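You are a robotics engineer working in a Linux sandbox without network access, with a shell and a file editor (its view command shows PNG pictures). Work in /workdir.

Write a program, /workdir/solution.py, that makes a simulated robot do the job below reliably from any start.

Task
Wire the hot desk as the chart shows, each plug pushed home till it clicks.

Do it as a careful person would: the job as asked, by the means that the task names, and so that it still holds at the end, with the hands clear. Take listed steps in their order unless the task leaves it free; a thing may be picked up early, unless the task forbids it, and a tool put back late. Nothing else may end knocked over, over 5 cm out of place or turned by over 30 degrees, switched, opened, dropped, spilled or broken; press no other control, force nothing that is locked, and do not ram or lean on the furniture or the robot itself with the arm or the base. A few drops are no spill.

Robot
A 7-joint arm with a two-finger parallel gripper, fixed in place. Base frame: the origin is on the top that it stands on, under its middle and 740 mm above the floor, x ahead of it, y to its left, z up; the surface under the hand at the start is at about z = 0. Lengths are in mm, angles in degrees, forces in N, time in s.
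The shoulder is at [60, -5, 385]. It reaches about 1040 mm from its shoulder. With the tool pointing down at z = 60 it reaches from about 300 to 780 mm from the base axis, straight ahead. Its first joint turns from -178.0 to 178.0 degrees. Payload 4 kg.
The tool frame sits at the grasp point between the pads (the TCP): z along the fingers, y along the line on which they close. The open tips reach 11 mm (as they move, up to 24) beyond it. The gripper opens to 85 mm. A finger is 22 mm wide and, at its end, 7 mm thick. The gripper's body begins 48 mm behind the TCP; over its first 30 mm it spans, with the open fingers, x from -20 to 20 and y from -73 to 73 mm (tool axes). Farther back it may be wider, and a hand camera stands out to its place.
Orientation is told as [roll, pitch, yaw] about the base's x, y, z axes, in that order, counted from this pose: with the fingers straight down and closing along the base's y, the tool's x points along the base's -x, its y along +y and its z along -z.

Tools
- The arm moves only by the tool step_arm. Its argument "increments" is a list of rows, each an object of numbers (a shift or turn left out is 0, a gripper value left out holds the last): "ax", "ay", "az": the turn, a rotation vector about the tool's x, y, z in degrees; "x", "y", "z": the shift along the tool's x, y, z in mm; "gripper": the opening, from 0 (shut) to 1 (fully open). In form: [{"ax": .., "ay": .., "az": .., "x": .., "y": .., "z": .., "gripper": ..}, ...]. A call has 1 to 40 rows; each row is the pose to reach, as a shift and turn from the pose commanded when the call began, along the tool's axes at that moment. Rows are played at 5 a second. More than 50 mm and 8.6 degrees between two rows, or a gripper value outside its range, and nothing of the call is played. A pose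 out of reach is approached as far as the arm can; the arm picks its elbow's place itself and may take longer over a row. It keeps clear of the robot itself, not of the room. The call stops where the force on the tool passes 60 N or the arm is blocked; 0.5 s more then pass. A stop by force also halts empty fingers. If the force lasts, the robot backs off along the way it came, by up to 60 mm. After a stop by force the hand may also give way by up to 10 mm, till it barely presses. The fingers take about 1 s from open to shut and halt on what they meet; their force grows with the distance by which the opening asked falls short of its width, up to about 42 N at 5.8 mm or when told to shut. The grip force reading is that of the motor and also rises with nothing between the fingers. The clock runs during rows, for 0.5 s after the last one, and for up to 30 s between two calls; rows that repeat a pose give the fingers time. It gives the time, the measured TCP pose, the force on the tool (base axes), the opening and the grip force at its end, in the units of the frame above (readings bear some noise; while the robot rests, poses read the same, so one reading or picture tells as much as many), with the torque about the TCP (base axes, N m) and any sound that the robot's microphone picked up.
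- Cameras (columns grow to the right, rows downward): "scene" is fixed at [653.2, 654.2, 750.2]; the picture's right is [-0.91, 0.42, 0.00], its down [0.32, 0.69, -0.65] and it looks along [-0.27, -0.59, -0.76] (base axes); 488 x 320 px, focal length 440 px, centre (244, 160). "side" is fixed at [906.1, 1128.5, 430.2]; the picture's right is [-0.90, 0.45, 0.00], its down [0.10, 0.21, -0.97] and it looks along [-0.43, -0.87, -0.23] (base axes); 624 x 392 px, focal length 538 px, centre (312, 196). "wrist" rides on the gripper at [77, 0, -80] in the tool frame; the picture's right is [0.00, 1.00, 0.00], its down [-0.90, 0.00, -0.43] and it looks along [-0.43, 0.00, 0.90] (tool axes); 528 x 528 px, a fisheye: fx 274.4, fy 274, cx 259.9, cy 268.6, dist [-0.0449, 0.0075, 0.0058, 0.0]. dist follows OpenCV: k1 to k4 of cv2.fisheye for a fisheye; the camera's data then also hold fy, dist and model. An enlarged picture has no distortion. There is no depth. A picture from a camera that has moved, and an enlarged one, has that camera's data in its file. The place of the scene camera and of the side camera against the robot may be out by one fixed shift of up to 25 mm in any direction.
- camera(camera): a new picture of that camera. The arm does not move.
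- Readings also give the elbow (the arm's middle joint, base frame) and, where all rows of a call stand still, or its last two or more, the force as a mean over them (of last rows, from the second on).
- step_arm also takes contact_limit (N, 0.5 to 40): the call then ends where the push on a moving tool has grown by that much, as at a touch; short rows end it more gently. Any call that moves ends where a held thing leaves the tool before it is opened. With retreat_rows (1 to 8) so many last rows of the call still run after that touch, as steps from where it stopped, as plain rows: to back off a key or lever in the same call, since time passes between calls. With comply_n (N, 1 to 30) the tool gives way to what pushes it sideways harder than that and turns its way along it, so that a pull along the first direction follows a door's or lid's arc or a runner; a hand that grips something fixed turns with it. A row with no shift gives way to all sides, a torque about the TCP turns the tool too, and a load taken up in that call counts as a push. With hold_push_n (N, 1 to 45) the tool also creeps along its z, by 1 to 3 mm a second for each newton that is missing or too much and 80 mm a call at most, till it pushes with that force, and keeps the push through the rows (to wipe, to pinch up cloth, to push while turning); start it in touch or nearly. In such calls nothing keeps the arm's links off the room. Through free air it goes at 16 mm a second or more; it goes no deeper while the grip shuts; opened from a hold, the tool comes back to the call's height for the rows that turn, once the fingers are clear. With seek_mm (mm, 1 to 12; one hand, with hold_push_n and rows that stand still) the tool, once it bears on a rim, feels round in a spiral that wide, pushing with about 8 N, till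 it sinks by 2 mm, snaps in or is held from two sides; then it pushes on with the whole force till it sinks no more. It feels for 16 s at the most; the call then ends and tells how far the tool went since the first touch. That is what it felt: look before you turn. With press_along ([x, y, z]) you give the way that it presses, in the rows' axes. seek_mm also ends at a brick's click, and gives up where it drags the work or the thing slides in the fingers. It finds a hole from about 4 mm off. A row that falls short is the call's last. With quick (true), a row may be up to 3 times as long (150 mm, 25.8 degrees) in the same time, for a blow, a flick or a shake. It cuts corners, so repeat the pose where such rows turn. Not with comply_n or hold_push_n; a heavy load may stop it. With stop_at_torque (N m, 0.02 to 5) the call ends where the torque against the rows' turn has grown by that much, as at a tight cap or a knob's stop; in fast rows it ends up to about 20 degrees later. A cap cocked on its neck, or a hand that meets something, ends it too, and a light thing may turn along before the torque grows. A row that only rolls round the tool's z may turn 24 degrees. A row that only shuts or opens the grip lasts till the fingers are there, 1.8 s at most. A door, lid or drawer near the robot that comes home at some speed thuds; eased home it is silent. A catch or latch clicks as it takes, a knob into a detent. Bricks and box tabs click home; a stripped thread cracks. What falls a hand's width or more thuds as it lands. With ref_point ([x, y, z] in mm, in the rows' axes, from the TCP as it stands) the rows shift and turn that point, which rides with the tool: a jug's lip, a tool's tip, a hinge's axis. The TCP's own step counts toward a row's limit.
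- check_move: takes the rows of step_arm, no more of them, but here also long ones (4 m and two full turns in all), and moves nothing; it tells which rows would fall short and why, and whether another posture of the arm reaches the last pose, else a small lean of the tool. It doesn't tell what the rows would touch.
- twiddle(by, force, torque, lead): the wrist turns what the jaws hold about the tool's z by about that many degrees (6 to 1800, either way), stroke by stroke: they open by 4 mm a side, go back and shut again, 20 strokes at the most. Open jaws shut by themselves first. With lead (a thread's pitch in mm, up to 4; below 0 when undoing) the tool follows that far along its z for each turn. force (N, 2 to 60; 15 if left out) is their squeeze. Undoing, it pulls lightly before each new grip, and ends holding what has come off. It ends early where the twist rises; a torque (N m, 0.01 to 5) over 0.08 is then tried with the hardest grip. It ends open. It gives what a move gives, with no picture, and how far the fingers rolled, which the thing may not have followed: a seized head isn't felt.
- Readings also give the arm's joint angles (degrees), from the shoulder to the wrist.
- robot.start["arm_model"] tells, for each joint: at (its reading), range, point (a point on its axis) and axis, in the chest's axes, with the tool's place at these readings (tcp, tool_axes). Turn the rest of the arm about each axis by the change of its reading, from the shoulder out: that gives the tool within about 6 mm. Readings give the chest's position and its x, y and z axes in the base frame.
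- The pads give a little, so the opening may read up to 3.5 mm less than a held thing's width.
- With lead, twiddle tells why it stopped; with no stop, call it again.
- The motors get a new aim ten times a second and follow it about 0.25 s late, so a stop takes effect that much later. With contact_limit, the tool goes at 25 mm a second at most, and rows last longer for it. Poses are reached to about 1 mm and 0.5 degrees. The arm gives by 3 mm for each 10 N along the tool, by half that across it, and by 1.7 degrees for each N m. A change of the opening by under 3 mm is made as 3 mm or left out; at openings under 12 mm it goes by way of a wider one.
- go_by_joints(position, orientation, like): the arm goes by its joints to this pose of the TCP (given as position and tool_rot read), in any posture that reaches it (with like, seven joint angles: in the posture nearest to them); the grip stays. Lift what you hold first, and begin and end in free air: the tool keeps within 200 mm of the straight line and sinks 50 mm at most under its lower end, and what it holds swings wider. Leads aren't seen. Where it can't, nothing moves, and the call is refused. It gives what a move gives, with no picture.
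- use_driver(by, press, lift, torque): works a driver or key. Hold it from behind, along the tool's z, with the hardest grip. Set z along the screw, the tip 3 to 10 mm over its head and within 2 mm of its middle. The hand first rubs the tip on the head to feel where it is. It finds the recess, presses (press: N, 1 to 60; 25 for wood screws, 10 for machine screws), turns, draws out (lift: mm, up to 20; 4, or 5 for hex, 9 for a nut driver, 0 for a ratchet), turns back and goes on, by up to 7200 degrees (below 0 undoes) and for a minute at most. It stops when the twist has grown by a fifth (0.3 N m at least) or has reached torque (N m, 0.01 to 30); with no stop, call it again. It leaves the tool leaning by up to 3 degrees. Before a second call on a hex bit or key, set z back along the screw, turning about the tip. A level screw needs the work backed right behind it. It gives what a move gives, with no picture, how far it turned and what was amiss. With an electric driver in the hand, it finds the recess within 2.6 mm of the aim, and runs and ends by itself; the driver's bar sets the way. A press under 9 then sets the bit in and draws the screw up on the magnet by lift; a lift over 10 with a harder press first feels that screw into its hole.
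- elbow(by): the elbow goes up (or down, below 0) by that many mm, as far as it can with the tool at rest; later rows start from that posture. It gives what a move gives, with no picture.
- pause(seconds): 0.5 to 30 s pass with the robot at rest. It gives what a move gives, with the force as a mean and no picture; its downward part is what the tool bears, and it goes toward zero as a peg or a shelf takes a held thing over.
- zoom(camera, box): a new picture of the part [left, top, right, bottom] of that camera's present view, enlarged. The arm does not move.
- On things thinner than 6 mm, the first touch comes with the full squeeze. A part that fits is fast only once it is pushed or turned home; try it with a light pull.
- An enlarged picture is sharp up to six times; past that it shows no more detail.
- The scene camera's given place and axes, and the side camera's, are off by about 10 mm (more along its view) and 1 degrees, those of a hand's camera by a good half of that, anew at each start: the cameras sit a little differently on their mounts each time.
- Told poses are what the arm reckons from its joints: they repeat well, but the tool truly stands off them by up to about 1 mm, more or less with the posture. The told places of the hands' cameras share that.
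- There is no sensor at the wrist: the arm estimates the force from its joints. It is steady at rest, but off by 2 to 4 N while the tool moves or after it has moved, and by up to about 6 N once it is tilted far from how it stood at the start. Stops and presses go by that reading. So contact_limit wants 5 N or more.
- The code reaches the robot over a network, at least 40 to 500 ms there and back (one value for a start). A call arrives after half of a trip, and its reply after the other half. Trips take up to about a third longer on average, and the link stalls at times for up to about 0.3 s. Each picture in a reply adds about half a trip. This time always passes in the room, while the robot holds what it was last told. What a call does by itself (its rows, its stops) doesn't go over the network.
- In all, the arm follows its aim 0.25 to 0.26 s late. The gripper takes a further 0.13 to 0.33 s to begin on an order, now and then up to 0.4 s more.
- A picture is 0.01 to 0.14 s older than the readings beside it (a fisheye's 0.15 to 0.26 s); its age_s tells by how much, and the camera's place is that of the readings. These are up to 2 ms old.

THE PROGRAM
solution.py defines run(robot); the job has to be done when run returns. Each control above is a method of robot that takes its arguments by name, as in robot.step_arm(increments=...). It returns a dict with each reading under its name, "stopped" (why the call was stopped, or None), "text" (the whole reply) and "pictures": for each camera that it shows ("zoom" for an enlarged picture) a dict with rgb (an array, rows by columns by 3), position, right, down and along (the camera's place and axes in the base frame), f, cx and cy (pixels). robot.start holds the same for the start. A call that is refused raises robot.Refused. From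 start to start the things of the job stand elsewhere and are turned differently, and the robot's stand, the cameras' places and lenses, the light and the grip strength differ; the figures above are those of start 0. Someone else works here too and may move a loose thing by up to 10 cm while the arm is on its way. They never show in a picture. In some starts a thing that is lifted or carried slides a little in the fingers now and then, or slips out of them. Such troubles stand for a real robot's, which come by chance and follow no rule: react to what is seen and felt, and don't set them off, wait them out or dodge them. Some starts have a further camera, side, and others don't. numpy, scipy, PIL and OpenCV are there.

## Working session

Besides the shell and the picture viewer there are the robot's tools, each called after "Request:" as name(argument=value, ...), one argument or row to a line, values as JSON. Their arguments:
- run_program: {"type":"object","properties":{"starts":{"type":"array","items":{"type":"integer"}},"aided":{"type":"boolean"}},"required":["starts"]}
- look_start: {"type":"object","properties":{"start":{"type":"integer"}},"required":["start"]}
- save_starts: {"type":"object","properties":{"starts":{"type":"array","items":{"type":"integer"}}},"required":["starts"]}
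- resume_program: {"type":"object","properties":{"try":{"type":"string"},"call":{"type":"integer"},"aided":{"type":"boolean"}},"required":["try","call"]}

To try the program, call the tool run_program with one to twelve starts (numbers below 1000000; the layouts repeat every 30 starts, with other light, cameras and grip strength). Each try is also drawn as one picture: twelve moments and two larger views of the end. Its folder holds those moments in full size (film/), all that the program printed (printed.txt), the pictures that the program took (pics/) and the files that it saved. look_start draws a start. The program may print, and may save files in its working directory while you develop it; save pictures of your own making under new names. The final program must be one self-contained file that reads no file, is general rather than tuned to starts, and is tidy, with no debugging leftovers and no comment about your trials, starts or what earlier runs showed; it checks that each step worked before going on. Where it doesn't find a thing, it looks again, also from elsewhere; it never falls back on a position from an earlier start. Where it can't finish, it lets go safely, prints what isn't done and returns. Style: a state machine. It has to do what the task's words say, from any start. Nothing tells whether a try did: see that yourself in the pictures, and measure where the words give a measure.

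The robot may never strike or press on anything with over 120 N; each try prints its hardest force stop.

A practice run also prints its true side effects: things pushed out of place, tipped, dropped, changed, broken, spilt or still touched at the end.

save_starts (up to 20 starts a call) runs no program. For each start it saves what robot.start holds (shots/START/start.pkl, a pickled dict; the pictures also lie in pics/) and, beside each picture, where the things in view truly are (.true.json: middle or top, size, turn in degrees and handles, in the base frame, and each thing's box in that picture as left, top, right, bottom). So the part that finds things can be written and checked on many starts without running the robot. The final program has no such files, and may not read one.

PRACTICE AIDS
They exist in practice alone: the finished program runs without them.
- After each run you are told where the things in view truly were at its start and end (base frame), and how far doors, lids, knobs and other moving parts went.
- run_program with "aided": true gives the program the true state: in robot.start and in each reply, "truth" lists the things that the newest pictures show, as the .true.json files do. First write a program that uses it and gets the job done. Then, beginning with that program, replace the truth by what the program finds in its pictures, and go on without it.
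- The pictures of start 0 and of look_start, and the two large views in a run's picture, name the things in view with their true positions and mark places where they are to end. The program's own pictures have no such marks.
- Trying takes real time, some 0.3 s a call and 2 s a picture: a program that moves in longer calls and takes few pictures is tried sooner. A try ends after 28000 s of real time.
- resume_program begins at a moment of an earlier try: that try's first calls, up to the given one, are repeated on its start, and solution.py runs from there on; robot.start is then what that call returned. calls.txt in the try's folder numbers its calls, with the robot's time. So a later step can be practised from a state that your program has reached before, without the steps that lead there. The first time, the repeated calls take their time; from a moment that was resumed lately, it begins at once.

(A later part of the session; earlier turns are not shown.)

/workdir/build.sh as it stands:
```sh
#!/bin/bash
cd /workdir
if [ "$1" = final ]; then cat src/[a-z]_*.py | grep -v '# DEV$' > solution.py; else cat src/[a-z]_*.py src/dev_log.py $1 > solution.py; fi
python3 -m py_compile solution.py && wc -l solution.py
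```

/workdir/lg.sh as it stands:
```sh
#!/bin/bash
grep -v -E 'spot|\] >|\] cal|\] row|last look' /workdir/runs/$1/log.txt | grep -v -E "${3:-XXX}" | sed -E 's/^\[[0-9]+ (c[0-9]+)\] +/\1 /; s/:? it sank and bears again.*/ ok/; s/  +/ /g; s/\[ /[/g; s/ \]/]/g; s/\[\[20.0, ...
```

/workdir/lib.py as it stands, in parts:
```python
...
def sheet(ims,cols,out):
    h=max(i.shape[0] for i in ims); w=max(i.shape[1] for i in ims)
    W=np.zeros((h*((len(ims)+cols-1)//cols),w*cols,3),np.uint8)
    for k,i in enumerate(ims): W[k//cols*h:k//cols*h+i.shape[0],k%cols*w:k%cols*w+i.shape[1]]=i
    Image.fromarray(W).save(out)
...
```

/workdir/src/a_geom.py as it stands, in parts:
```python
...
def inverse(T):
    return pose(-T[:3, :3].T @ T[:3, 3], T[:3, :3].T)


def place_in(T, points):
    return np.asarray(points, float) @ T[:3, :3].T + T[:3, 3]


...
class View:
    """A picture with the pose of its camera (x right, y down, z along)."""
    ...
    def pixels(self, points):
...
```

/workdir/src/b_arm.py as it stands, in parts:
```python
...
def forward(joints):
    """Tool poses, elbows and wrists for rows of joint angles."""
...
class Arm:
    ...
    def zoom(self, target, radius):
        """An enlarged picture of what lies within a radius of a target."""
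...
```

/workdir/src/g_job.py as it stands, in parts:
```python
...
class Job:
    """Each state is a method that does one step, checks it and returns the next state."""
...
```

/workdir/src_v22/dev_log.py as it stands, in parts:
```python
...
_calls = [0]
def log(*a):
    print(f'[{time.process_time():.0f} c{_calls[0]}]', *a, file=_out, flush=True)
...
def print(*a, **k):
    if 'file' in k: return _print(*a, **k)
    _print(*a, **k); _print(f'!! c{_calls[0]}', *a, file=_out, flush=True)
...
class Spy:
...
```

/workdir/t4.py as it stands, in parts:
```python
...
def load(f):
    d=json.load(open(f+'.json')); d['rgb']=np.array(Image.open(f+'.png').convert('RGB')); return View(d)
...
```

View /workdir/v/c.png

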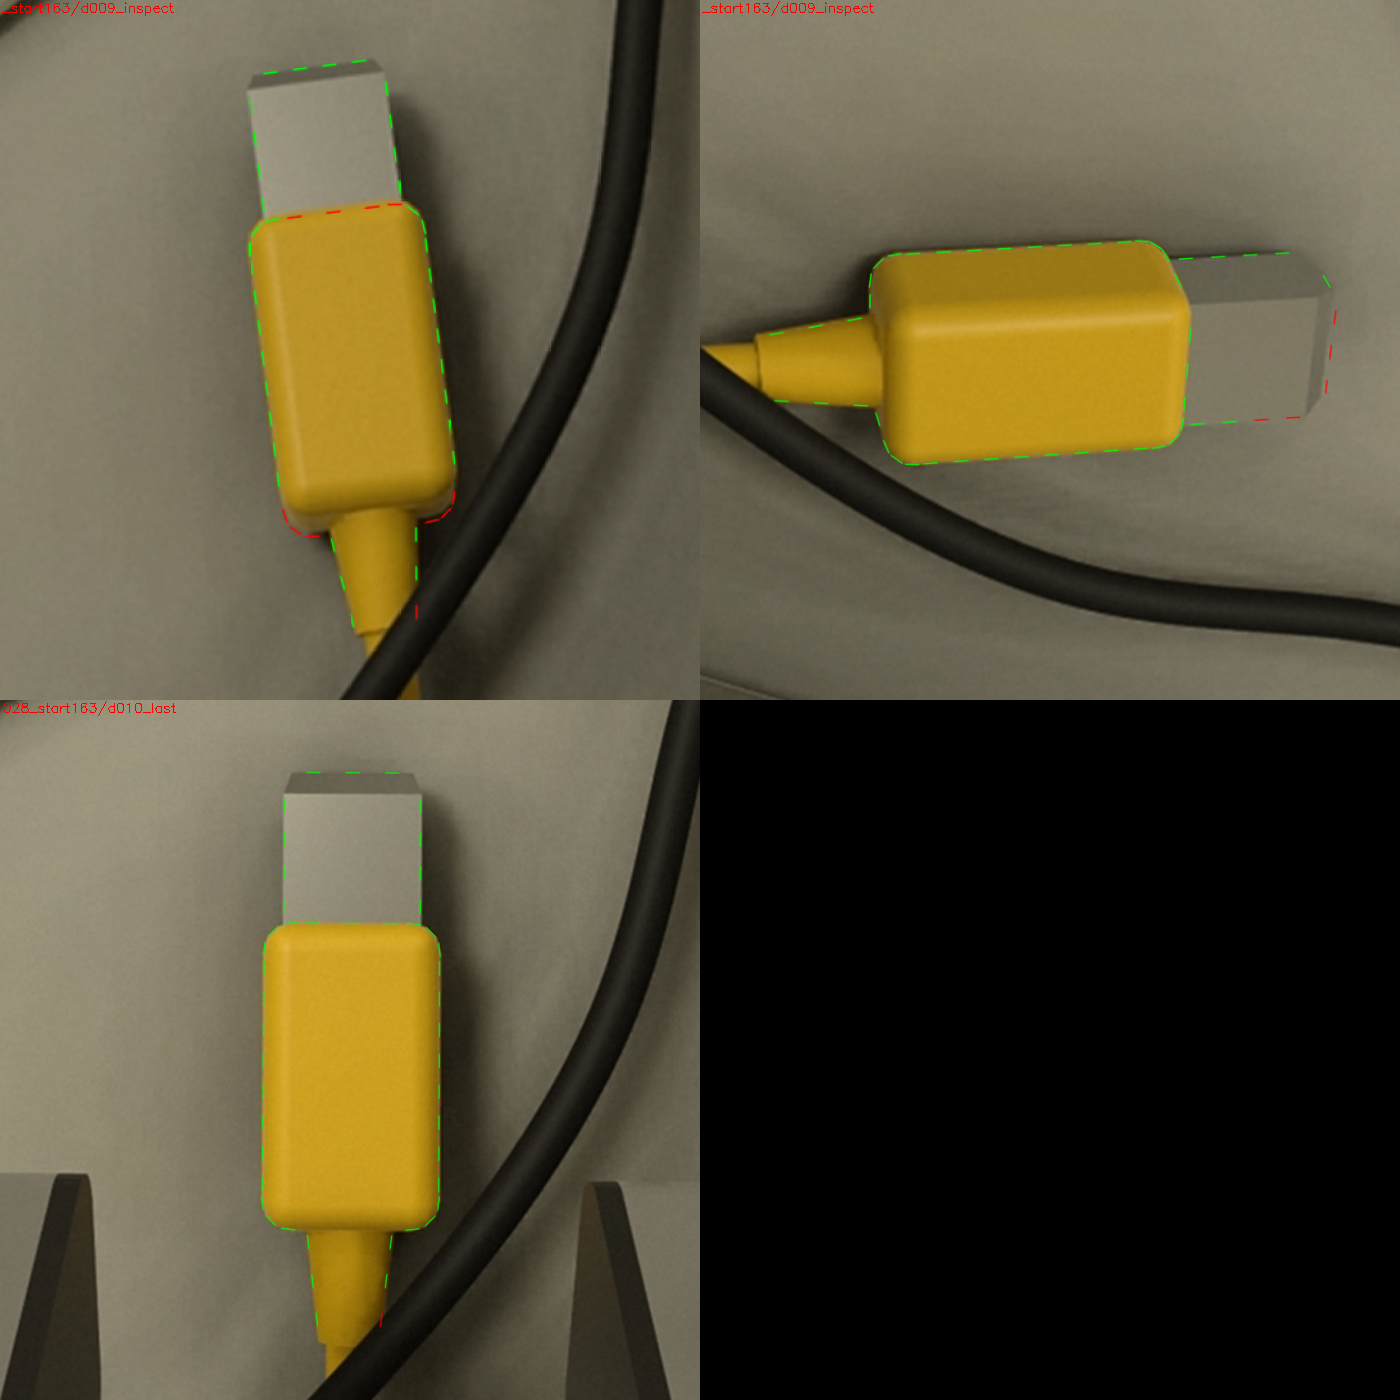

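```bash
cd /workdir && python3 - <<'E'
import glob,re,collections,ast
n=0;crowd=[]
for f in sorted(glob.glob('runs/02[3-8]_start*/log.txt')):
    if '024_start122' in f: continue
    L=open(f).read().split('\n')
    for i,l in enumerate(L):
        m=re.search(r'c(\d+)\]   inspect (\w+)  ([\d.]+) .*(\[\[.*\]\])',l)
        if not m or float(m[3])<=0.5: continue
        sp=ast.literal_eval(m[4]); n+=1
        if min(sp[0])<=10.5:
            out=[]
            for k in L[i+1:i+14]:
                if '> survey' in k or '> insert' in k or '> lay_down' in k or '> hoist' in k: break
                if re.search(r'plan|hold|!!|stopped|drag',k): out.append(re.sub(r'^\[.*?\]\s+','',k)[:48].split('[')[0])
            crowd.append((f[5:17],m[1],m[2],sp,out))
print(n,len(crowd))
for c in crowd: print(*c[:4],' | '.join(c[4]))
E
```

```text
315 34
023_start104 193 yellow [[20.0, 9.5], [20.0, 6.0]] plan ('panel DATA', False)  | hold 12.8 0.69 0.6 0 
023_start104 296 yellow [[2.5, 20.0], [2.5, 20.0]] plan (None, False)  | !! c311 take: the yellow plug does not come up
023_start104 342 yellow [[2.5, 20.0], [2.5, 20.0]] plan (None, False)  | !! c358 take: the fingers did not close on the y
023_start104 532 yellow [[2.5, 20.0], [2.5, 20.0]] plan (None, False)  | hold 16.0 0.59 -0.4 81 
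023_start104 1192 white [[20.0, 4.0], [20.0, 20.0]] plan (None, False)  | !! c1206 take: the fingers did not close on the 
023_start109 299 yellow [[20.0, 2.5], [20.0, 20.0]] plan ('panel PHONE', True)  | hold 15.2 0.38 -1.3 0  | !! c318 take: the yellow plug has shifted far in | !! c324 carry: the arm was held up on its way (N
023_start109 418 yellow [[20.0, 2.5], [20.0, 2.5]] plan ('panel SPARE', False)  | hold 14.8 0.7 3.7 -1 
023_start109 718 yellow [[5.5, 2.5], [20.0, 2.5]] plan (None, False)  | hold 16.0 0.43 -4.6 83 
023_start109 759 yellow [[20.0, 5.5], [20.0, 20.0]] plan (None, False)  | hold 13.3 0.8 -0.3 0 
023_start109 1135 yellow [[20.0, 5.5], [20.0, 20.0]] plan ('panel PHONE', True)  | hold 13.3 0.76 -0.2 0 
023_start109 1243 black [[8.0, 20.0], [20.0, 20.0]] plan ('dock POWER', True)  | hold 12.5 0.93 0.0 -1 
023_start110 163 yellow [[20.0, 5.5], [20.0, 20.0]] plan (None, False)  | hold 12.9 0.7 0.2 -1 
024_start123 438 yellow [[20.0, 5.5], [20.0, 20.0]] plan (None, False)  | hold 13.3 0.76 -1.5 0 
024_start123 499 yellow [[2.5, 2.5], [20.0, 2.5]] plan (None, False)  | hold 13.7 0.59 0.1 0 
024_start123 547 yellow [[2.5, 2.5], [20.0, 20.0]] plan ('panel PHONE', True)  | hold 13.3 0.78 -0.2 0 
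024_start124 161 yellow [[20.0, 2.5], [20.0, 20.0]] plan ('panel PHONE', True)  | !! c175 take: the yellow plug has slipped out
024_start124 295 black [[20.0, 8.5], [20.0, 4.0]] plan ('dock POWER', True)  | hold 12.0 0.85 0.5 0 
024_start131 192 yellow [[20.0, 3.0], [20.0, 20.0]] plan ('panel PHONE', True)  | hold 12.7 0.69 -0.2 0 
027_start122 246 yellow [[20.0, 5.5], [20.0, 20.0]] plan (None, False)  | !! c257 take: the fingers met something beside t
027_start122 285 yellow [[20.0, 5.5], [20.0, 20.0]] plan (None, False)  | !! c294 take: the fingers met something beside t
027_start122 687 black [[2.5, 20.0], [20.0, 20.0]] plan ('dock POWER', True)  | hold 12.5 0.74 0.1 0 
028_start150 427 white [[7.0, 20.0], [20.0, 20.0]] plan ('dock USB', True)  | hold 16.0 0.62 0.0 0 
028_start156 270 yellow [[20.0, 5.5], [20.0, 20.0]] plan ('panel DATA', False)  | hold 13.3 0.6 0.8 0 
028_start158 1275 yellow [[2.5, 2.5], [2.5, 2.5]] plan (None, False)  | hold 15.2 0.57 -0.3 0 
028_start158 1361 yellow [[2.5, 5.5], [2.5, 20.0]] plan ('panel PHONE', False)  | hold 14.7 0.61 -0.1 0 
028_start159 354 blue [[5.5, 20.0], [20.0, 20.0]] plan ('panel DATA', True)  | hold 15.1 0.72 2.6 1 
028_start161 200 yellow [[20.0, 5.5], [20.0, 20.0]] plan ('panel PHONE', True)  | hold 19.5 0.9 5.8 -38  | !! c215 carry: no free way for the yellow plug
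028_start162 342 yellow [[20.0, 5.0], [20.0, 20.0]] plan ('dock DATA', False)  | hold 14.8 0.65 0.4 0 
028_start163 163 yellow [[20.0, 5.5], [20.0, 20.0]] plan ('panel PHONE', True)  | stopped step_arm stopped in row 1: the force on  | !! c178 take: the fingers did not close on the y
028_start163 199 yellow [[20.0, 5.5], [20.0, 20.0]] plan (None, False)  | hold 15.2 0.64 0.2 0 
028_start164 369 yellow [[20.0, 2.5], [20.0, 20.0]] plan ('panel SPARE', False)  | hold 13.3 0.67 6.8 1 
028_start165 157 yellow [[20.0, 5.5], [20.0, 20.0]] plan ('panel PHONE', True)  | hold 15.4 0.78 0.1 0 
028_start166 798 black [[20.0, 5.5], [20.0, 20.0]] plan (None, False)  | !! c807 take: the black plug has moved
028_start166 857 black [[20.0, 8.0], [20.0, 20.0]] plan (None, False)  | !! c874 take: the fingers did not close on the b
```

```bash
cd /workdir && python3 - <<'E'
import glob,re,collections,ast
for f in sorted(glob.glob('runs/02[3-8]_start*/log.txt')):
    if '024_start122' in f: continue
    L=open(f).read().split('\n')
    for i,l in enumerate(L):
        m=re.search(r'c(\d+)\]   drag touch (\w+) ([\d.]+)',l)
        if not m: continue
        col=m[2]
        before=[re.sub(r'^\[.*?\]\s+','',k)[:60] for k in L[max(0,i-16):i] if re.search(r'(no plan \w+|inspect|spot) '+col,k)][-1:]
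        d=[k for k in L[i+1:i+4] if 'dragged' in k][0].split('dragged')[1].split()[0][:5]
        after=[re.sub(r'^\[.*?\]\s+spot \w+','',k)[:18] for k in L[i+1:i+14] if 'spot '+col in k]
        print(f[5:17],m[1],before,m[3][:5],d,'STOP' if any('stopped step' in k for k in L[i-1:i+3]) else '',after)
E
./lg.sh 028_start158 130 'seen|spot|eased|> |last look|hold 1[0-9.]+ 0.[5-9][0-9]* -?0.[0-9] -?[01] |shut' | head -110
```

```text
023_start104 383 ['spot yellow [450. -34.] -173 0.01'] 17.56 6.048  [' [450. -50.] -68 0']
023_start109 860 ['spot yellow [ 320. -140.] -128 0.02'] 16.40 8.400  [' [ 304. -144.] -12']
024_start120 291 ['no plan detour_plan black [372. -50.] -8'] 11.80 9.200  [' [376. -86.] -15 0']
024_start123 407 ['no plan detour_plan yellow [320. -48.] -22'] 19.50 8.100 STOP [' [318. -68.] -8 0.']
024_start125 484 ['spot black [ 48. -46.] 180 0.04'] 11.60 6.500  [' [ 48. -58.] -173 ']
024_start131 303 ['no plan detour_plan black [374. -46.] 0'] 11.80 10.10  [' [382. -78.] -15 0']
027_start121 137 ['inspect yellow  0.94 [629.56 -45.64   6.78] 11 [-0.45 -0.44]'] 17.37 6.733  [' [ 236. -118.] -17', ' [630. -50.] 7 0.0']
027_start121 249 ['no plan detour_plan yellow [586. -48.] 7'] 17.29 4.817  [' [588. -60.] -8 0.']
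027_start121 310 ['spot yellow [586. -52.] 0 0.03'] 17.16 4.923  [' [588. -60.] 0 0.0']
027_start122 316 ['spot yellow [224. -46.] -173 0.09'] 12.89 12.60  [' [216. -78.] -165 ']
028_start150 299 ['no plan detour_plan black [372. -52.] -7'] 11.60 8.000  [' [382. -86.] -15 0']
028_start156 418 ['no plan detour_plan black [376. -54.] -8'] 11.90 9.400  [' [380. -80.] -22 0']
028_start158 1189 ['no plan detour_plan yellow [466. -40.] 142'] 7.700 3.600  []
028_start159 285 ['no plan detour_plan black [ 78. -46.] 180'] 11.90 9.300  [' [ 82. -72.] 180 0']
028_start160 315 ['no plan detour_plan black [370. -48.] -8'] 11.50 7.600  [' [374. -80.] -15 0']
028_start161 329 ['no plan detour_plan black [374. -46.] 0'] 11.60 11.89 STOP [' [378. -76.] -15 0']
028_start164 1311 ['no plan detour_plan blue [ 68. -48.] 172'] 12.89 6.399  [' [ 68. -66.] 180 0', ' [ 68. -84.] -172 ']
028_start164 1325 ['spot blue [ 68. -66.] 180 0.06'] 13.10 6.400  [' [ 68. -84.] -172 ', ' [  68. -108.] -16']
028_start164 1340 ['spot blue [ 68. -84.] -172 0.01'] 13.00 10.10  [' [  68. -108.] -16']
028_start166 766 ['no plan detour_plan black [122. -46.] -165'] 14.00 2.100  [' [132. -50.] -143 ']
028_start166 837 ['spot black [136. -46.] 172 0.03'] 16.30 11.50 STOP [' [120. -84.] -112 ']
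c60 drift [-0.1 1 0.3] looks 8 n 50 9 miss 0.0 0.2 row [706.7 163.7 -0.2] -134.8
c76 inspect yellow 0.9 [572.9 -119.0 6.7] 0 [-0.0 0.9] 
c76 plan ('panel PHONE', False) [0.8 0 -0.5]
c104 light panel PHONE 4.4 [0.4 -0.3]
c107 parked 8.1
c114 inspect yellow panel PHONE 1.0 [350.6 0.4 58.1] -95 [-89.0 -0.0] 
c114 plan ('phone LINE', True) [0.5 -0.0 -0.8]
c136 light phone LINE 7.8 [0.4 0.7]
c145 heard thud go_by_joints
c161 astray yellow
c165 inspect yellow phone LINE 1.0 [502.6 -0.3 42.6] 26 [-88.7 1.1] 
c165 plan HOIST [0.5 0.0 -0.8]
c178 heard pop step_arm
c221 inspect yellow 0.9 [502.3 -112.9 7.1] -31 [-0.3 4.5] 
c221 plan ('panel PHONE', False) [0.7 -0.4 -0.5]
c247 light panel PHONE 6.8 [0.4 -0.9]
c250 parked 8.2
c261 inspect yellow panel PHONE 1.0 [350.4 0.4 57.6] -81 [-88.5 0.2] 
c261 plan ('phone LINE', True) [0.5 -0.0 -0.8]
c278 hold 13.1 0.8 1.7 0 
c280 light phone LINE 0.6 [0.1 -0.5]
c281 firm 0.6
c282 seek 8.2 [1.8 1.2] ok
c284 push phone LINE 22 0 13.4 ['snap'] [1.6 1.2]
c308 astray yellow
c312 inspect yellow phone LINE 1.0 [503.7 -0.6 43.2] 137 [-87.7 -1.6] 
c312 plan HOIST [0.4 0.0 -0.8]
c325 heard pop step_arm
c369 inspect yellow 0.9 [496.0 -104.9 7.7] 6 [-5.3 0.6] 
c369 plan ('panel PHONE', False) [0.7 0.0 -0.6]
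c395 light panel PHONE 4.3 [-0 0.1]
c396 firm 8.5
c398 parked 8.6
c409 inspect yellow panel PHONE 1.0 [352.0 -0.5 57.9] 165 [-87.0 -2.8] 
c409 plan ('phone LINE', True) [0.4 0.0 -0.8]
c429 light phone LINE 7.3 [0.3 0.3]
c432 push phone LINE 22 0 13.7 ['snap'] [0.5 0.4]
c456 astray yellow
c461 inspect yellow phone LINE 0.9 [503.5 -0.5 42.2] -125 [-89.8 -0.0] 
c461 plan HOIST [0.5 -0 -0.8]
c474 heard pop step_arm
c518 inspect yellow 0.9 [480.6 -86.1 7.5] 19 [-4.1 1.1] [[14.0, 20.0], [12.0, 20.0]]
c518 plan ('panel PHONE', False) [0.7 0.2 -0.6]
c544 hold 15.2 0.7 1.0 0 
c546 light panel PHONE 5.8 [0.4 -0.4]
c550 parked 7.2
c561 inspect yellow panel PHONE 0.9 [352.1 -0.6 57.6] 165 [-87.1 -2.7] 
c561 plan ('phone LINE', True) [-0.5 0.0 -0.8]
c588 light phone LINE 6.9 [0.2 -0.5]
c591 push phone LINE 22 0 13.1 ['snap'] [-0.0 -0.8]
c615 astray yellow
c619 inspect yellow phone LINE 0.9 [501.9 -0.0 43.3] -13 [-86.1 -3.8] 
c619 plan HOIST [-0.4 -0.0 -0.9]
c633 heard pop step_arm
c677 inspect yellow 0.9 [481.4 -85.2 7.2] 19 [-2.3 0.8] [[13.0, 20.0], [11.0, 20.0]]
c677 plan ('panel PHONE', False) [0.7 0.2 -0.6]
c703 hold 14.7 0.7 1.1 0 
c705 light panel PHONE 5.4 [0.5 -0.9]
c709 parked 6.8
c720 inspect yellow panel PHONE 1.0 [351.5 -0.2 58.4] 161 [-86.9 -2.8] 
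c720 plan ('phone LINE', True) [0.4 0.0 -0.8]
c742 light phone LINE 6.7 [-0.0 0.5]
c768 no plan direct_plan yellow [498 -52.] -30
c768 no plan detour_plan yellow [498 -52.] -30
c772 inspect yellow phone LINE 1.0 [502.6 -0.1 42.7] 34 [-89.6 0.2] 
c772 plan HOIST [0.5 0 -0.8]
c785 heard pop step_arm
c831 inspect yellow 1.0 [483.8 -90.9 7.6] 48 [-4.7 1.4] 
c831 plan ('panel PHONE', False) [0.5 0.5 -0.6]
c860 light panel PHONE 6.2 [0.2 -0.1]
c863 parked 7.9
c873 inspect yellow panel PHONE 1.0 [350.4 0.0 58.0] -16 [-89.1 0.7] 
c873 plan ('phone LINE', True) [0.5 -0 -0.8]
c892 light phone LINE 6.5 [0.4 0.6]
c895 push phone LINE 22 0 13.3 ['snap'] [0.4 0.5]
c918 astray yellow
c922 inspect yellow phone LINE 1.0 [502.9 -0.3 42.8] 43 [-89.4 0.4] 
c922 plan HOIST [0.5 0.0 -0.8]
c935 heard pop step_arm
c981 inspect yellow 0.8 [492.8 -92.8 11.8] 38 [-12.3 -73.1] 
c981 plan ('panel PHONE', False) [0.5 0.5 -0.6]
!! c1001 carry: no free way for the yellow plug
c1038 inspect yellow 0.8 [514.9 -98.3 9.9] 28 [-8.9 80.9] 
c1038 plan ('panel PHONE', False) [0.6 0.3 -0.6]
c1068 light panel PHONE 4.1 [-0.2 0.1]
c1069 firm 8.5
c1071 parked 8.5
c1084 inspect yellow panel PHONE 1.0 [351 0.0 57.7] -126 [-89.0 -0.5] 
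c1084 plan ('phone LINE', True) [0.4 -0.0 -0.8]
c1104 light phone LINE 6.6 [0.8 0.4]
c1107 push phone LINE 22 0 13.9 ['snap'] [0.9 0.5]
c1130 no plan direct_plan yellow [490 -58.] 158
!! c1138 inspect: the yellow plug is no longer there
c1158 no plan direct_plan yellow [490 -58.] 158
!! c1164 inspect: the yellow plug is no longer there
c1184 no plan direct_plan yellow [466 -40.] 142
c1184 no plan detour_plan yellow [466 -40.] 142
c1189 drag touch yellow 7.7 [-0.2 0.7 2.3]
c1190 dragged 3.6 [3.4 -4.2 7.6]
c1214 astray yellow
c1219 inspect yellow phone LINE 1.0 [503.1 -0.4 42.6] -9 [-89.7 0.2] 
c1219 plan HOIST [0.5 0 -0.8]
c1229 heard pop step_arm
c1275 inspect yellow 0.8 [454.9 -181.3 14.0] 74 [-20.4 17.7] [[2.5, 2.5], [2.5, 2.5]]
c1275 plan (None, False) [-0.2 -0.3 -0.8]
c1331 inspect yellow 0.2 [477.9 -159.5 13.7] -132 [-22.0 -6.1] [[20.0, 2.5], [20.0, 2.5]]
!! c1331 inspect: the yellow plug does not show clearly
c1361 inspect yellow 0.8 [481.3 -150.3 21.7] -174 [-11.9 13.8] [[2.5, 5.5], [2.5, 20.0]]
c1361 plan ('panel PHONE', False) [-0.6 -0.1 -0.7]
c1392 light panel PHONE 4.7 [0.2 -1.3]
```

```bash
cd /workdir && grep -E 'spot' runs/028_start158/log.txt | head -8; python3 - <<'E'
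from lib import *
import glob,re
calls=[l.split() for l in open('runs/028_start158/calls.txt')]
z=[int(c[0]) for c in calls if c[-1]=='zoom']
fs=sorted(glob.glob('runs/028_start158/pics/*_zoom.png'),key=lambda f:int(f.split('/')[-1].split('_')[0]))
print(len(z),len(fs))
sel=[]
for c in (161,308,456,615):
    k=[i for i,n in enumerate(z) if n<=c][-6:]
    sel+=[fs[i] for i in k if i<len(fs)][-3:]
print(sel)
sheet([cv2.resize(np.array(Image.open(f).convert('RGB')),(500,500)) for f in sel[:9]],3,'v/c.png')
E
```

```text
[12 c66]   spot yellow [ 170. -118.] 180 0.04
[12 c66]   spot blue [ 450. -236.] 7 0.09
[12 c66]   spot yellow [ 572. -118.] 0 0.02
[12 c66]   spot blue [  58. -308.] -165 0.09
[12 c66]   spot black [ 92. -76.] 180 0.0
[12 c66]   spot black [494. -60.] 0 0.02
[12 c66]   spot white [ 402. -140.] 7 0.04
[12 c66]   spot white [  -6. -158.] 180 0.02
345 345
['runs/028_start158/pics/186_zoom.png', 'runs/028_start158/pics/191_zoom.png', 'runs/028_start158/pics/194_zoom.png', 'runs/028_start158/pics/347_zoom.png', 'runs/028_start158/pics/351_zoom.png', 'runs/028_start158/pics/354_zoom.png', 'runs/028_start158/pics/502_zoom.png', 'runs/028_start158/pics/506_zoom.png', 'runs/028_start158/pics/510_zoom.png', 'runs/028_start158/pics/671_zoom.png', 'runs/028_start158/pics/674_zoom.png', 'runs/028_start158/pics/678_zoom.png']
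```

View /workdir/v/c.png

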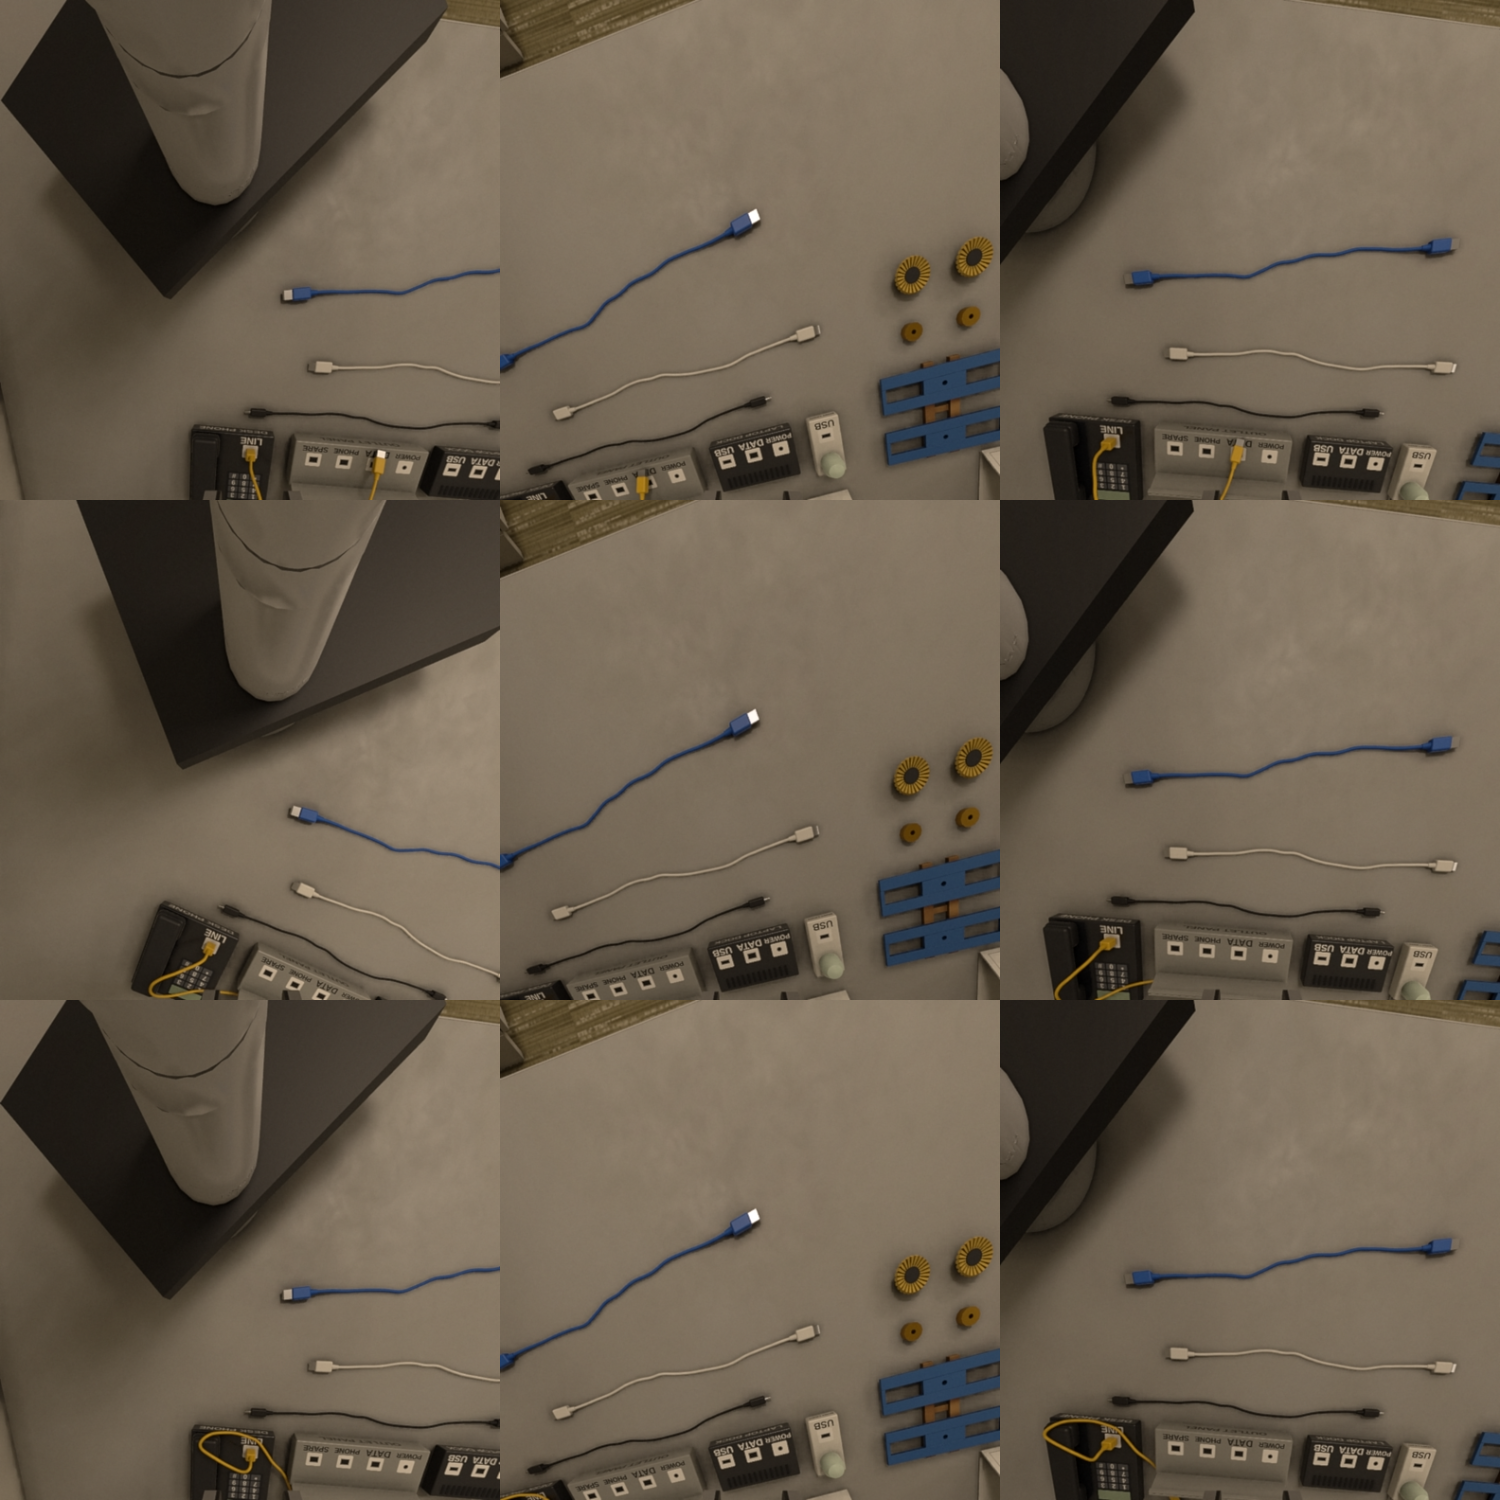

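```bash
cd /workdir && ls runs/028_start158/s*.pkl | head -40 | tr '\n' ' '; sed -n 136,152p runs/028_start158/calls.txt | tr '\n' ';'; cat > t22.py <<'E'
from lib import *
def trail(run,a,b,back=3):
    A=pickle.load(open(f'runs/{run}/s{a}.pkl','rb')); B=pickle.load(open(f'runs/{run}/s{b}.pkl','rb'))
    row=A[1]; n=len(A[7]['trail'])
    for i,q in enumerate(B[7]['trail'][n-back:n+7]):
        T,e,w=forward(q[None]); T=inverse(row)@T[0]
        print('*' if i==back else ' ',q.round(),'tcp',T[:3,3].round(),'z',T[:3,2],'x',T[:3,0],'wrist',place_in(inverse(row),w[0]).round())
if __name__=='__main__': trail(sys.argv[1],int(sys.argv[2]),int(sys.argv[3]),int(sys.argv[4]))
E
python3 t22.py 028_start158 $(ls runs/028_start158/s*.pkl | sed 's/.*\/s//;s/.pkl//' | sort -n | sed -n 2,3p) 7
```

```text
runs/028_start158/s1010.pkl runs/028_start158/s1113.pkl runs/028_start158/s1141.pkl runs/028_start158/s1167.pkl runs/028_start158/s1192.pkl runs/028_start158/s1249.pkl runs/028_start158/s1301.pkl runs/028_start158/s1334.pkl runs/028_start158/s1437.pkl runs/028_start158/s144.pkl runs/028_start158/s1510.pkl runs/028_start158/s1574.pkl runs/028_start158/s1618.pkl runs/028_start158/s1646.pkl runs/028_start158/s1696.pkl runs/028_start158/s1753.pkl runs/028_start158/s1830.pkl runs/028_start158/s1883.pkl runs/028_start158/s1936.pkl runs/028_start158/s196.pkl runs/028_start158/s1986.pkl runs/028_start158/s291.pkl runs/028_start158/s343.pkl runs/028_start158/s439.pkl runs/028_start158/s492.pkl runs/028_start158/s598.pkl runs/028_start158/s60.pkl runs/028_start158/s651.pkl runs/028_start158/s751.pkl runs/028_start158/s803.pkl runs/028_start158/s901.pkl runs/028_start158/s953.pkl 136 253.7 s step_arm;137 256.0 s step_arm;138 258.4 s step_arm;139 260.8 s step_arm;140 263.1 s step_arm;141 265.5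 s step_arm;142 268.1 s step_arm;143 271.0 s step_arm;144 272.6 s go_by_joints;145 277.0 s go_by_joints;146 278.5 s go_by_joints;147 279.9 s pause;148 280.1 s zoom;149 280.8 s zoom;150 281.4 s zoom;151 285.5 s go_by_joints;152 286.7 s go_by_joints;  [  4.  19. -28. 124.  55.  55.  94.] tcp [314. -79. 280.] z [ 0.15  0.53 -0.84] x [ 0.53 -0.76 -0.38] wrist [ 269. -242.  540.]
  [ 7. 42.  0. 75. 17. 87. 34.] tcp [286.   2. 281.] z [ 0.5  -0.01 -0.87] x [-0.87 -0.01 -0.5 ] wrist [132.   6. 549.]
  [ 5. 49. -0. 85. 19. 71. 30.] tcp [308.   2. 171.] z [ 0.5  -0.01 -0.87] x [-0.87 -0.01 -0.5 ] wrist [154.   6. 439.]
  [ 5. 54.  0. 88. 21. 64. 28.] tcp [319.   1. 114.] z [ 0.5  -0.01 -0.87] x [-0.87 -0.01 -0.5 ] wrist [165.   5. 383.]
  [  2.  37.   0. 131.  32.  39.  13.] tcp [ 493. -130.  143.] z [ 0.5  -0.01 -0.87] x [-0.87 -0.01 -0.5 ] wrist [ 339. -127.  411.]
  [-11.  42.   0. 113.  34.  48.  28.] tcp [493.  -0. 143.] z [ 0.5   0.   -0.87] x [-0.87  0.   -0.5 ] wrist [338.  -0. 411.]
  [  5.  35.  -0. 123.  26.  49.  19.] tcp [ 455. -111.  171.] z [ 0.5   0.   -0.86] x [-0.86 -0.   -0.5 ] wrist [ 299. -111.  438.]
* [-46.  18. -60. 104.  14.  71.  87.] tcp [ 325. -106.  355.] z [ 0.03 -0.08 -1.  ] x [-0.52 -0.85  0.05] wrist [316. -82. 663.]
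  [-55.  16. -70. 101.  12.  74.  98.] tcp [ 316. -113.  395.] z [-0.02 -0.06 -1.  ] x [-0.34 -0.94  0.06] wrist [322. -95. 704.]
  [-119.   20. -112.  113.   17.   79.  140.] tcp [ 502. -103.  394.] z [-0.   -0.07 -1.  ] x [ 0.05 -1.    0.07] wrist [502. -83. 703.]
  [-124.   20. -115.  114.   17.   79.  143.] tcp [ 515. -108.  395.] z [ 0.01 -0.06 -1.  ] x [ 0.08 -0.99  0.06] wrist [513. -89. 704.]
  [-51.  31. -71.  85.  21.  83. 108.] tcp [283. -31. 410.] z [-0.08 -0.12 -0.99] x [-0.13 -0.98  0.13] wrist [309.   6. 716.]
  [ -6.  37. -46.  66.  22.  86.  85.] tcp [ 100. -111.  395.] z [-0.02 -0.06 -1.  ] x [-0.26 -0.96  0.06] wrist [105. -92. 704.]
  [-43.  17. -60.  97.  13.  76. 121.] tcp [ 295. -108.  395.] z [ 0.01 -0.06 -1.  ] x [ 0.08 -0.99  0.06] wrist [293. -89. 704.]
```

```bash
cd /workdir && python3 - <<'E'
from lib import *
import glob,re
fs=sorted(glob.glob('runs/028_start158/pics/*.png'),key=lambda f:int(f.split('/')[-1].split('_')[0]))
print([f.split('/')[-1] for f in fs if 140<int(f.split('/')[-1].split('_')[0])<190])
E
```

```text
['141_zoom.png', '152_zoom.png', '158_zoom.png', '164_zoom.png', '180_zoom.png', '181_zoom.png', '182_zoom.png', '186_zoom.png']
```

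```bash
cd /workdir && python3 - <<'E'
from lib import *
import glob
fs=[f'runs/028_start158/pics/{n}_zoom.png' for n in (141,152,158,164,180,181)]
sheet([cv2.resize(np.array(Image.open(f).convert('RGB')),(450,450)) for f in fs],3,'v/c.png')
E
ls runs/028_start158/film; python3 t22.py 028_start158 60 144 0 | head -0; python3 - <<'E'
from lib import *
A=pickle.load(open('runs/028_start158/s60.pkl','rb')); B=pickle.load(open('runs/028_start158/s144.pkl','rb'))
row=A[1]; n=len(A[7]['trail'])
for q in B[7]['trail'][n+4:]:
    T,e,w=forward(q[None]); T=inverse(row)@T[0]
    print(q.round(),'tcp',T[:3,3].round(),'z',T[:3,2],'x',T[:3,0])
E
```

```text
00_0s.png
01_81s.png
02_173s.png
03_439s.png
04_761s.png
05_1064s.png
06_1458s.png
07_2000s.png
08_2592s.png
09_3190s.png
10_3725s.png
11_4175s.png
[-50.  44. -46. 123.  46.  59. 150.] tcp [513. -80. 154.] z [ 0.33 -0.19 -0.93] x [ 0.63 -0.69  0.36]
[-51.  42. -47. 120.  43.  62. 153.] tcp [508. -71. 172.] z [ 0.33 -0.19 -0.92] x [ 0.63 -0.68  0.37]
[-58.  45.  -7.  98.   1.  70. 107.] tcp [605. -28. 170.] z [-0.13 -0.53 -0.84] x [-0.97 -0.12  0.23]
[-58.  48.  -7. 100.   1.  65. 107.] tcp [604. -34. 140.] z [-0.13 -0.53 -0.84] x [-0.97 -0.12  0.23]
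[-58.  45.  -7.  98.   1.  70. 107.] tcp [607. -26. 170.] z [-0.13 -0.53 -0.84] x [-0.97 -0.12  0.23]
[-21.  62. -46. 118.  51.  90. 158.] tcp [ 507. -119.  164.] z [ 0.82  0.   -0.57] x [0.57 0.   0.82]
[-21.  66. -44. 118.  54.  88. 156.] tcp [ 515. -119.  138.] z [ 0.82  0.   -0.57] x [0.57 0.   0.82]
[-21.  76. -38. 118.  63.  82. 151.] tcp [ 541. -119.   61.] z [ 0.82  0.   -0.57] x [0.57 0.   0.82]
[-38.  54. -45. 137.  68.  64. 156.] tcp [ 559. -119.  117.] z [ 0.55  0.   -0.84] x [0.84 0.   0.55]
[-39.  52. -47. 121.  38.  61. 144.] tcp [ 453. -159.  132.] z [ 0.36 -0.36 -0.86] x [ 0.61 -0.61  0.51]
[-41.  49. -49. 123.  21.  43. 113.] tcp [ 350. -204.  147.] z [ 0.   -0.47 -0.88] x [ 0.   -0.88  0.47]
[-40.  43. -56. 129.  49.  40.  85.] tcp [ 350. -142.  148.] z [ 0.   -0.12 -0.99] x [ 0.   -0.99  0.12]
[-38.  42. -57. 132.  66.  41.  66.] tcp [ 350. -111.  147.] z [-0.    0.06 -1.  ] x [ 0.   -1.   -0.06]
[-34.  43. -56. 135.  84.  46.  48.] tcp [350. -80. 146.] z [-0.    0.25 -0.97] x [ 0.   -0.97 -0.25]
[-28.  46. -53. 138.  98.  55.  32.] tcp [350. -49. 144.] z [-0.    0.42 -0.91] x [ 0.   -0.91 -0.42]
[-19.  48. -42. 141. 111.  62.  17.] tcp [350. -17. 141.] z [-0.    0.58 -0.82] x [ 0.   -0.82 -0.58]
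[-24.  40. -49. 140.  93.  48.  32.] tcp [350. -83. 150.] z [-0.    0.37 -0.93] x [-0.01 -0.93 -0.37]
[-31.  34. -57. 138.  72.  42.  51.] tcp [ 350. -127.  174.] z [-0.    0.21 -0.98] x [-0.01 -0.98 -0.21]
[  9.  33. -18. 130.  75.  45.  72.] tcp [322. -61. 183.] z [ 0.15  0.52 -0.84] x [ 0.53 -0.76 -0.38]
[  4.  19. -28. 124.  55.  55.  94.] tcp [314. -79. 280.] z [ 0.15  0.53 -0.84] x [ 0.53 -0.76 -0.38]
[ 7. 42.  0. 75. 17. 87. 34.] tcp [286.   2. 281.] z [ 0.5  -0.01 -0.87] x [-0.87 -0.01 -0.5 ]
[ 5. 49. -0. 85. 19. 71. 30.] tcp [308.   2. 171.] z [ 0.5  -0.01 -0.87] x [-0.87 -0.01 -0.5 ]
[ 5. 54.  0. 88. 21. 64. 28.] tcp [319.   1. 114.] z [ 0.5  -0.01 -0.87] x [-0.87 -0.01 -0.5 ]
[  2.  37.   0. 131.  32.  39.  13.] tcp [ 493. -130.  143.] z [ 0.5  -0.01 -0.87] x [-0.87 -0.01 -0.5 ]
[-11.  42.   0. 113.  34.  48.  28.] tcp [493.  -0. 143.] z [ 0.5   0.   -0.87] x [-0.87  0.   -0.5 ]
[  5.  35.  -0. 123.  26.  49.  19.] tcp [ 455. -111.  171.] z [ 0.5   0.   -0.86] x [-0.86 -0.   -0.5 ]Exception ignored on flushing sys.stdout:
BrokenPipeError: [Errno 32] Broken pipe
```

View /workdir/v/c.png

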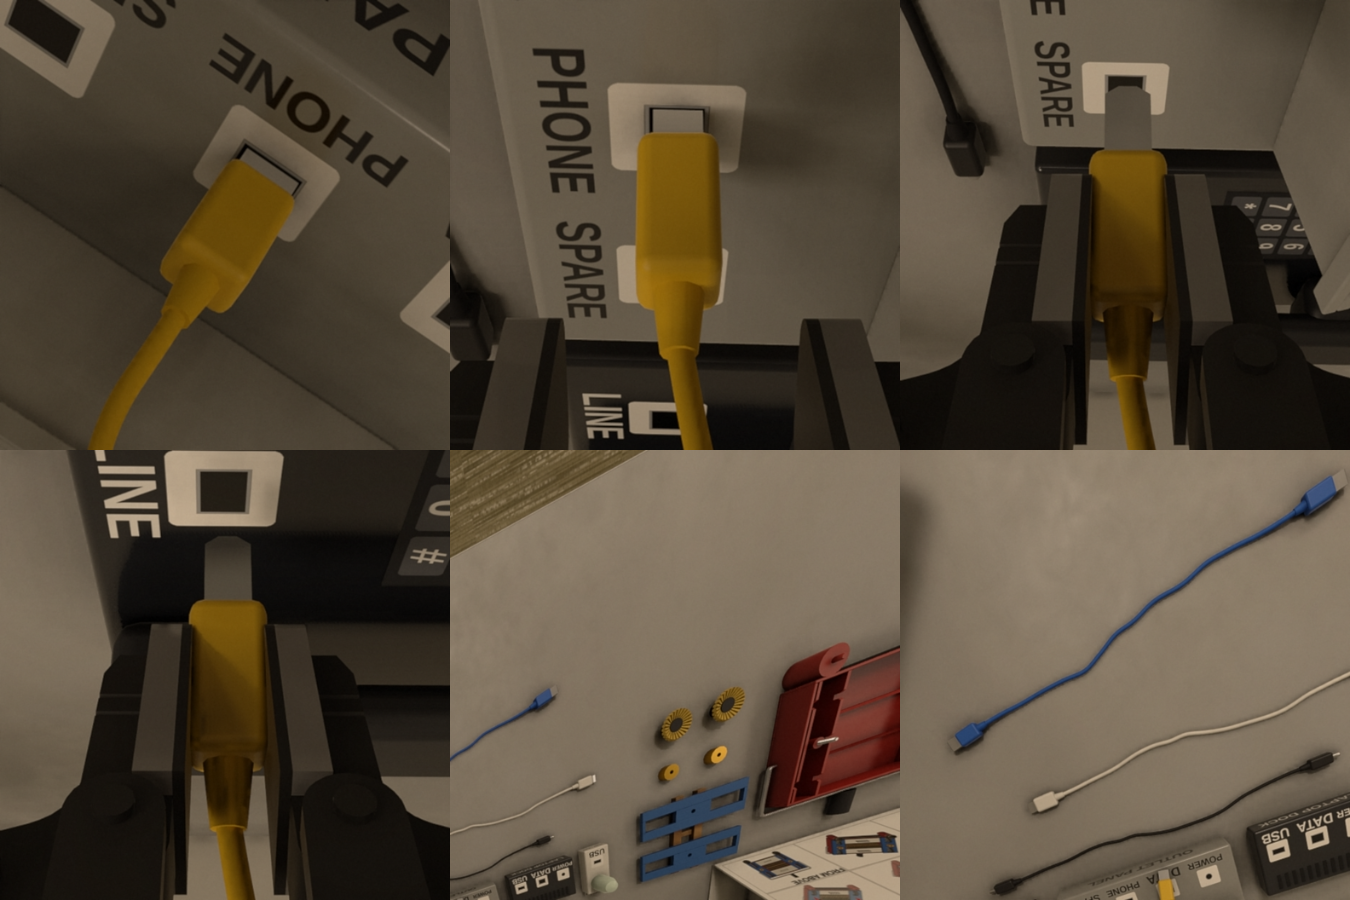

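```bash
cd /workdir && for r in runs/028_start*; do echo -n "$r astray $(grep -c astray $r/log.txt) thud $(grep -c thud $r/log.txt) picks $(grep -c '> take' $r/log.txt); "; done; cat > src/dev_x.py <<'E'
_film = []
def film(job):
    r = job.arm.robot._r; ims = []
    for cam in ('scene', 'side'):
        if cam in r.start['pictures']:
            v = View(r.start['pictures'][cam]); c = place_in(job.row, (380, -50, 130))
            h = v.focal[0] * 270 / np.linalg.norm(c - v.eye); s = np.array(v.rgb.shape[1::-1])
            h = min(h, s[1] / 2 - 2); m = np.clip(v.pixels(c), h + 1, s - h - 1)
            ims.append(cv2.resize(r.zoom(camera=cam, box=[*map(float, m - h), *map(float, m + h)])['pictures']['zoom']['rgb'], (450, 450)))
    cv2.imwrite(f'f{len(_film):02d}_c{_calls[0]}.png', np.vstack(ims)[..., ::-1]); _film.append(1)
def run(robot):
    job = Job(Spy(robot)); on = [0]
    go, move = job.arm.go, job.arm.move
    def g(*a, **k):
        r = go(*a, **k)
        if on[0]: film(job)
        if on[0] and len(job.desk.home): on[0] += 1
        if on[0] > 3: raise SystemExit
        return r
    def m(*a, **k):
        r = move(*a, **k)
        if on[0] and job.desk.home: film(job)
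        return r
    job.arm.go, job.arm.move = g, m
    park = job.park
    def p():
        on[0] = 1; film(job); return park()
    job.park = p
    try: job.run()
    except SystemExit: pass
E
./build.sh src/dev_x.py
```

```text
runs/028_start150 astray 0 thud 0 picks 11; runs/028_start153 astray 0 thud 0 picks 11; runs/028_start156 astray 0 thud 0 picks 14; runs/028_start158 astray 6 thud 1 picks 35; runs/028_start159 astray 0 thud 0 picks 9; runs/028_start160 astray 0 thud 0 picks 10; runs/028_start161 astray 0 thud 0 picks 12; runs/028_start162 astray 0 thud 0 picks 18; runs/028_start163 astray 0 thud 0 picks 12; runs/028_start164 astray 0 thud 0 picks 26; runs/028_start165 astray 0 thud 0 picks 9; runs/028_start166 astray 1 thud 0 picks 17; 2251 solution.py
```

Request:
run_program(
  starts=[158],
)

```text
start 158: the program crashed; ended at 107 s after 60 calls; force stops 0; side effects: none; picture: runs/029_start158/film.png
truly, at the start (base frame, mm): blue lead middle [334.0, 175.0, 3.0]; blue plug middle [449.0, 341.0, 7.0], turned -35.0 degrees; blue plug middle [219.0, 8.0, 7.0], turned 145.0 degrees; white lead middle [459.0, 125.0, 2.0]; white plug middle [595.0, 272.0, 5.0], turned -43.0 degrees; white plug middle [324.0, -23.0, 5.0], turned 137.0 degrees; yellow lead middle [360.0, -17.0, 3.0]; yellow plug middle [503.0, 126.0, 7.0], turned -45.0 degrees; yellow plug middle [217.0, -160.0, 7.0], turned 135.0 degrees; black lead middle [451.0, 4.0, 3.0]; black plug middle [587.0, 151.0, 6.0], turned -43.0 degrees; black plug middle [315.0, -144.0, 6.0], turned 137.0 degrees; corner brush middle [677.0, 405.0, 11.0], turned 45.0 degrees
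truly, at the end (base frame, mm): blue lead middle [334.0, 175.0, 3.0]; blue plug middle [449.0, 341.0, 7.0], turned -35.0 degrees; blue plug middle [219.0, 8.0, 7.0], turned 145.0 degrees; white lead middle [459.0, 125.0, 2.0]; white plug middle [595.0, 272.0, 5.0], turned -43.0 degrees; white plug middle [324.0, -23.0, 5.0], turned 137.0 degrees; yellow lead middle [360.0, -17.0, 3.0]; yellow plug middle [503.0, 126.0, 7.0], turned -45.0 degrees; yellow plug middle [217.0, -160.0, 7.0], turned 135.0 degrees; black lead middle [451.0, 4.0, 3.0]; black plug middle [587.0, 151.0, 6.0], turned -43.0 degrees; black plug middle [315.0, -144.0, 6.0], turned 137.0 degrees; wiring chart middle [722.0, -111.0, 140.0], turned -133.0 degrees
Traceback (most recent call last):
  File "solution.py", line 2250, in run
    try: job.run()
         ~~~~~~~^^
  File "solution.py", line 1590, in run
    snapshot(self, state)  # DEV
    ~~~~~~~~^^^^^^^^^^^^^
  File "solution.py", line 2203, in snapshot
    pickle.dump((state.__name__, job.row, job.picks, job.heeded, d.tries, [plain(p) for p in d.home.values()], [plain(p) for p in d.standing.values()], arm, job.arm.wide.__dict__), open(f's{_calls[0]}.pkl', 'wb'))
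    ~~~~~~~~~~~^^^^^^^^^^^^^^^^^^^^^^^^^^^^^^^^^^^^^^^^^^^^^^^^^^^^^^^^^^^^^^^^^^^^^^^^^^^^^^^^^^^^^^^^^^^^^^^^^^^^^^^^^^^^^^^^^^^^^^^^^^^^^^^^^^^^^^^^^^^^^^^^^^^^^^^^^^^^^^^^^^^^^^^^^^^^^^^^^^^^^^^^^^^^^^^^^^^^^^
AttributeError: Can't get local object 'run.<locals>.g'
```

```bash
cd /workdir && sed -i '1i def snapshot(job, state): log(">", state.__name__)' src/dev_x.py && ./build.sh src/dev_x.py
```

```text
2252 solution.py
```

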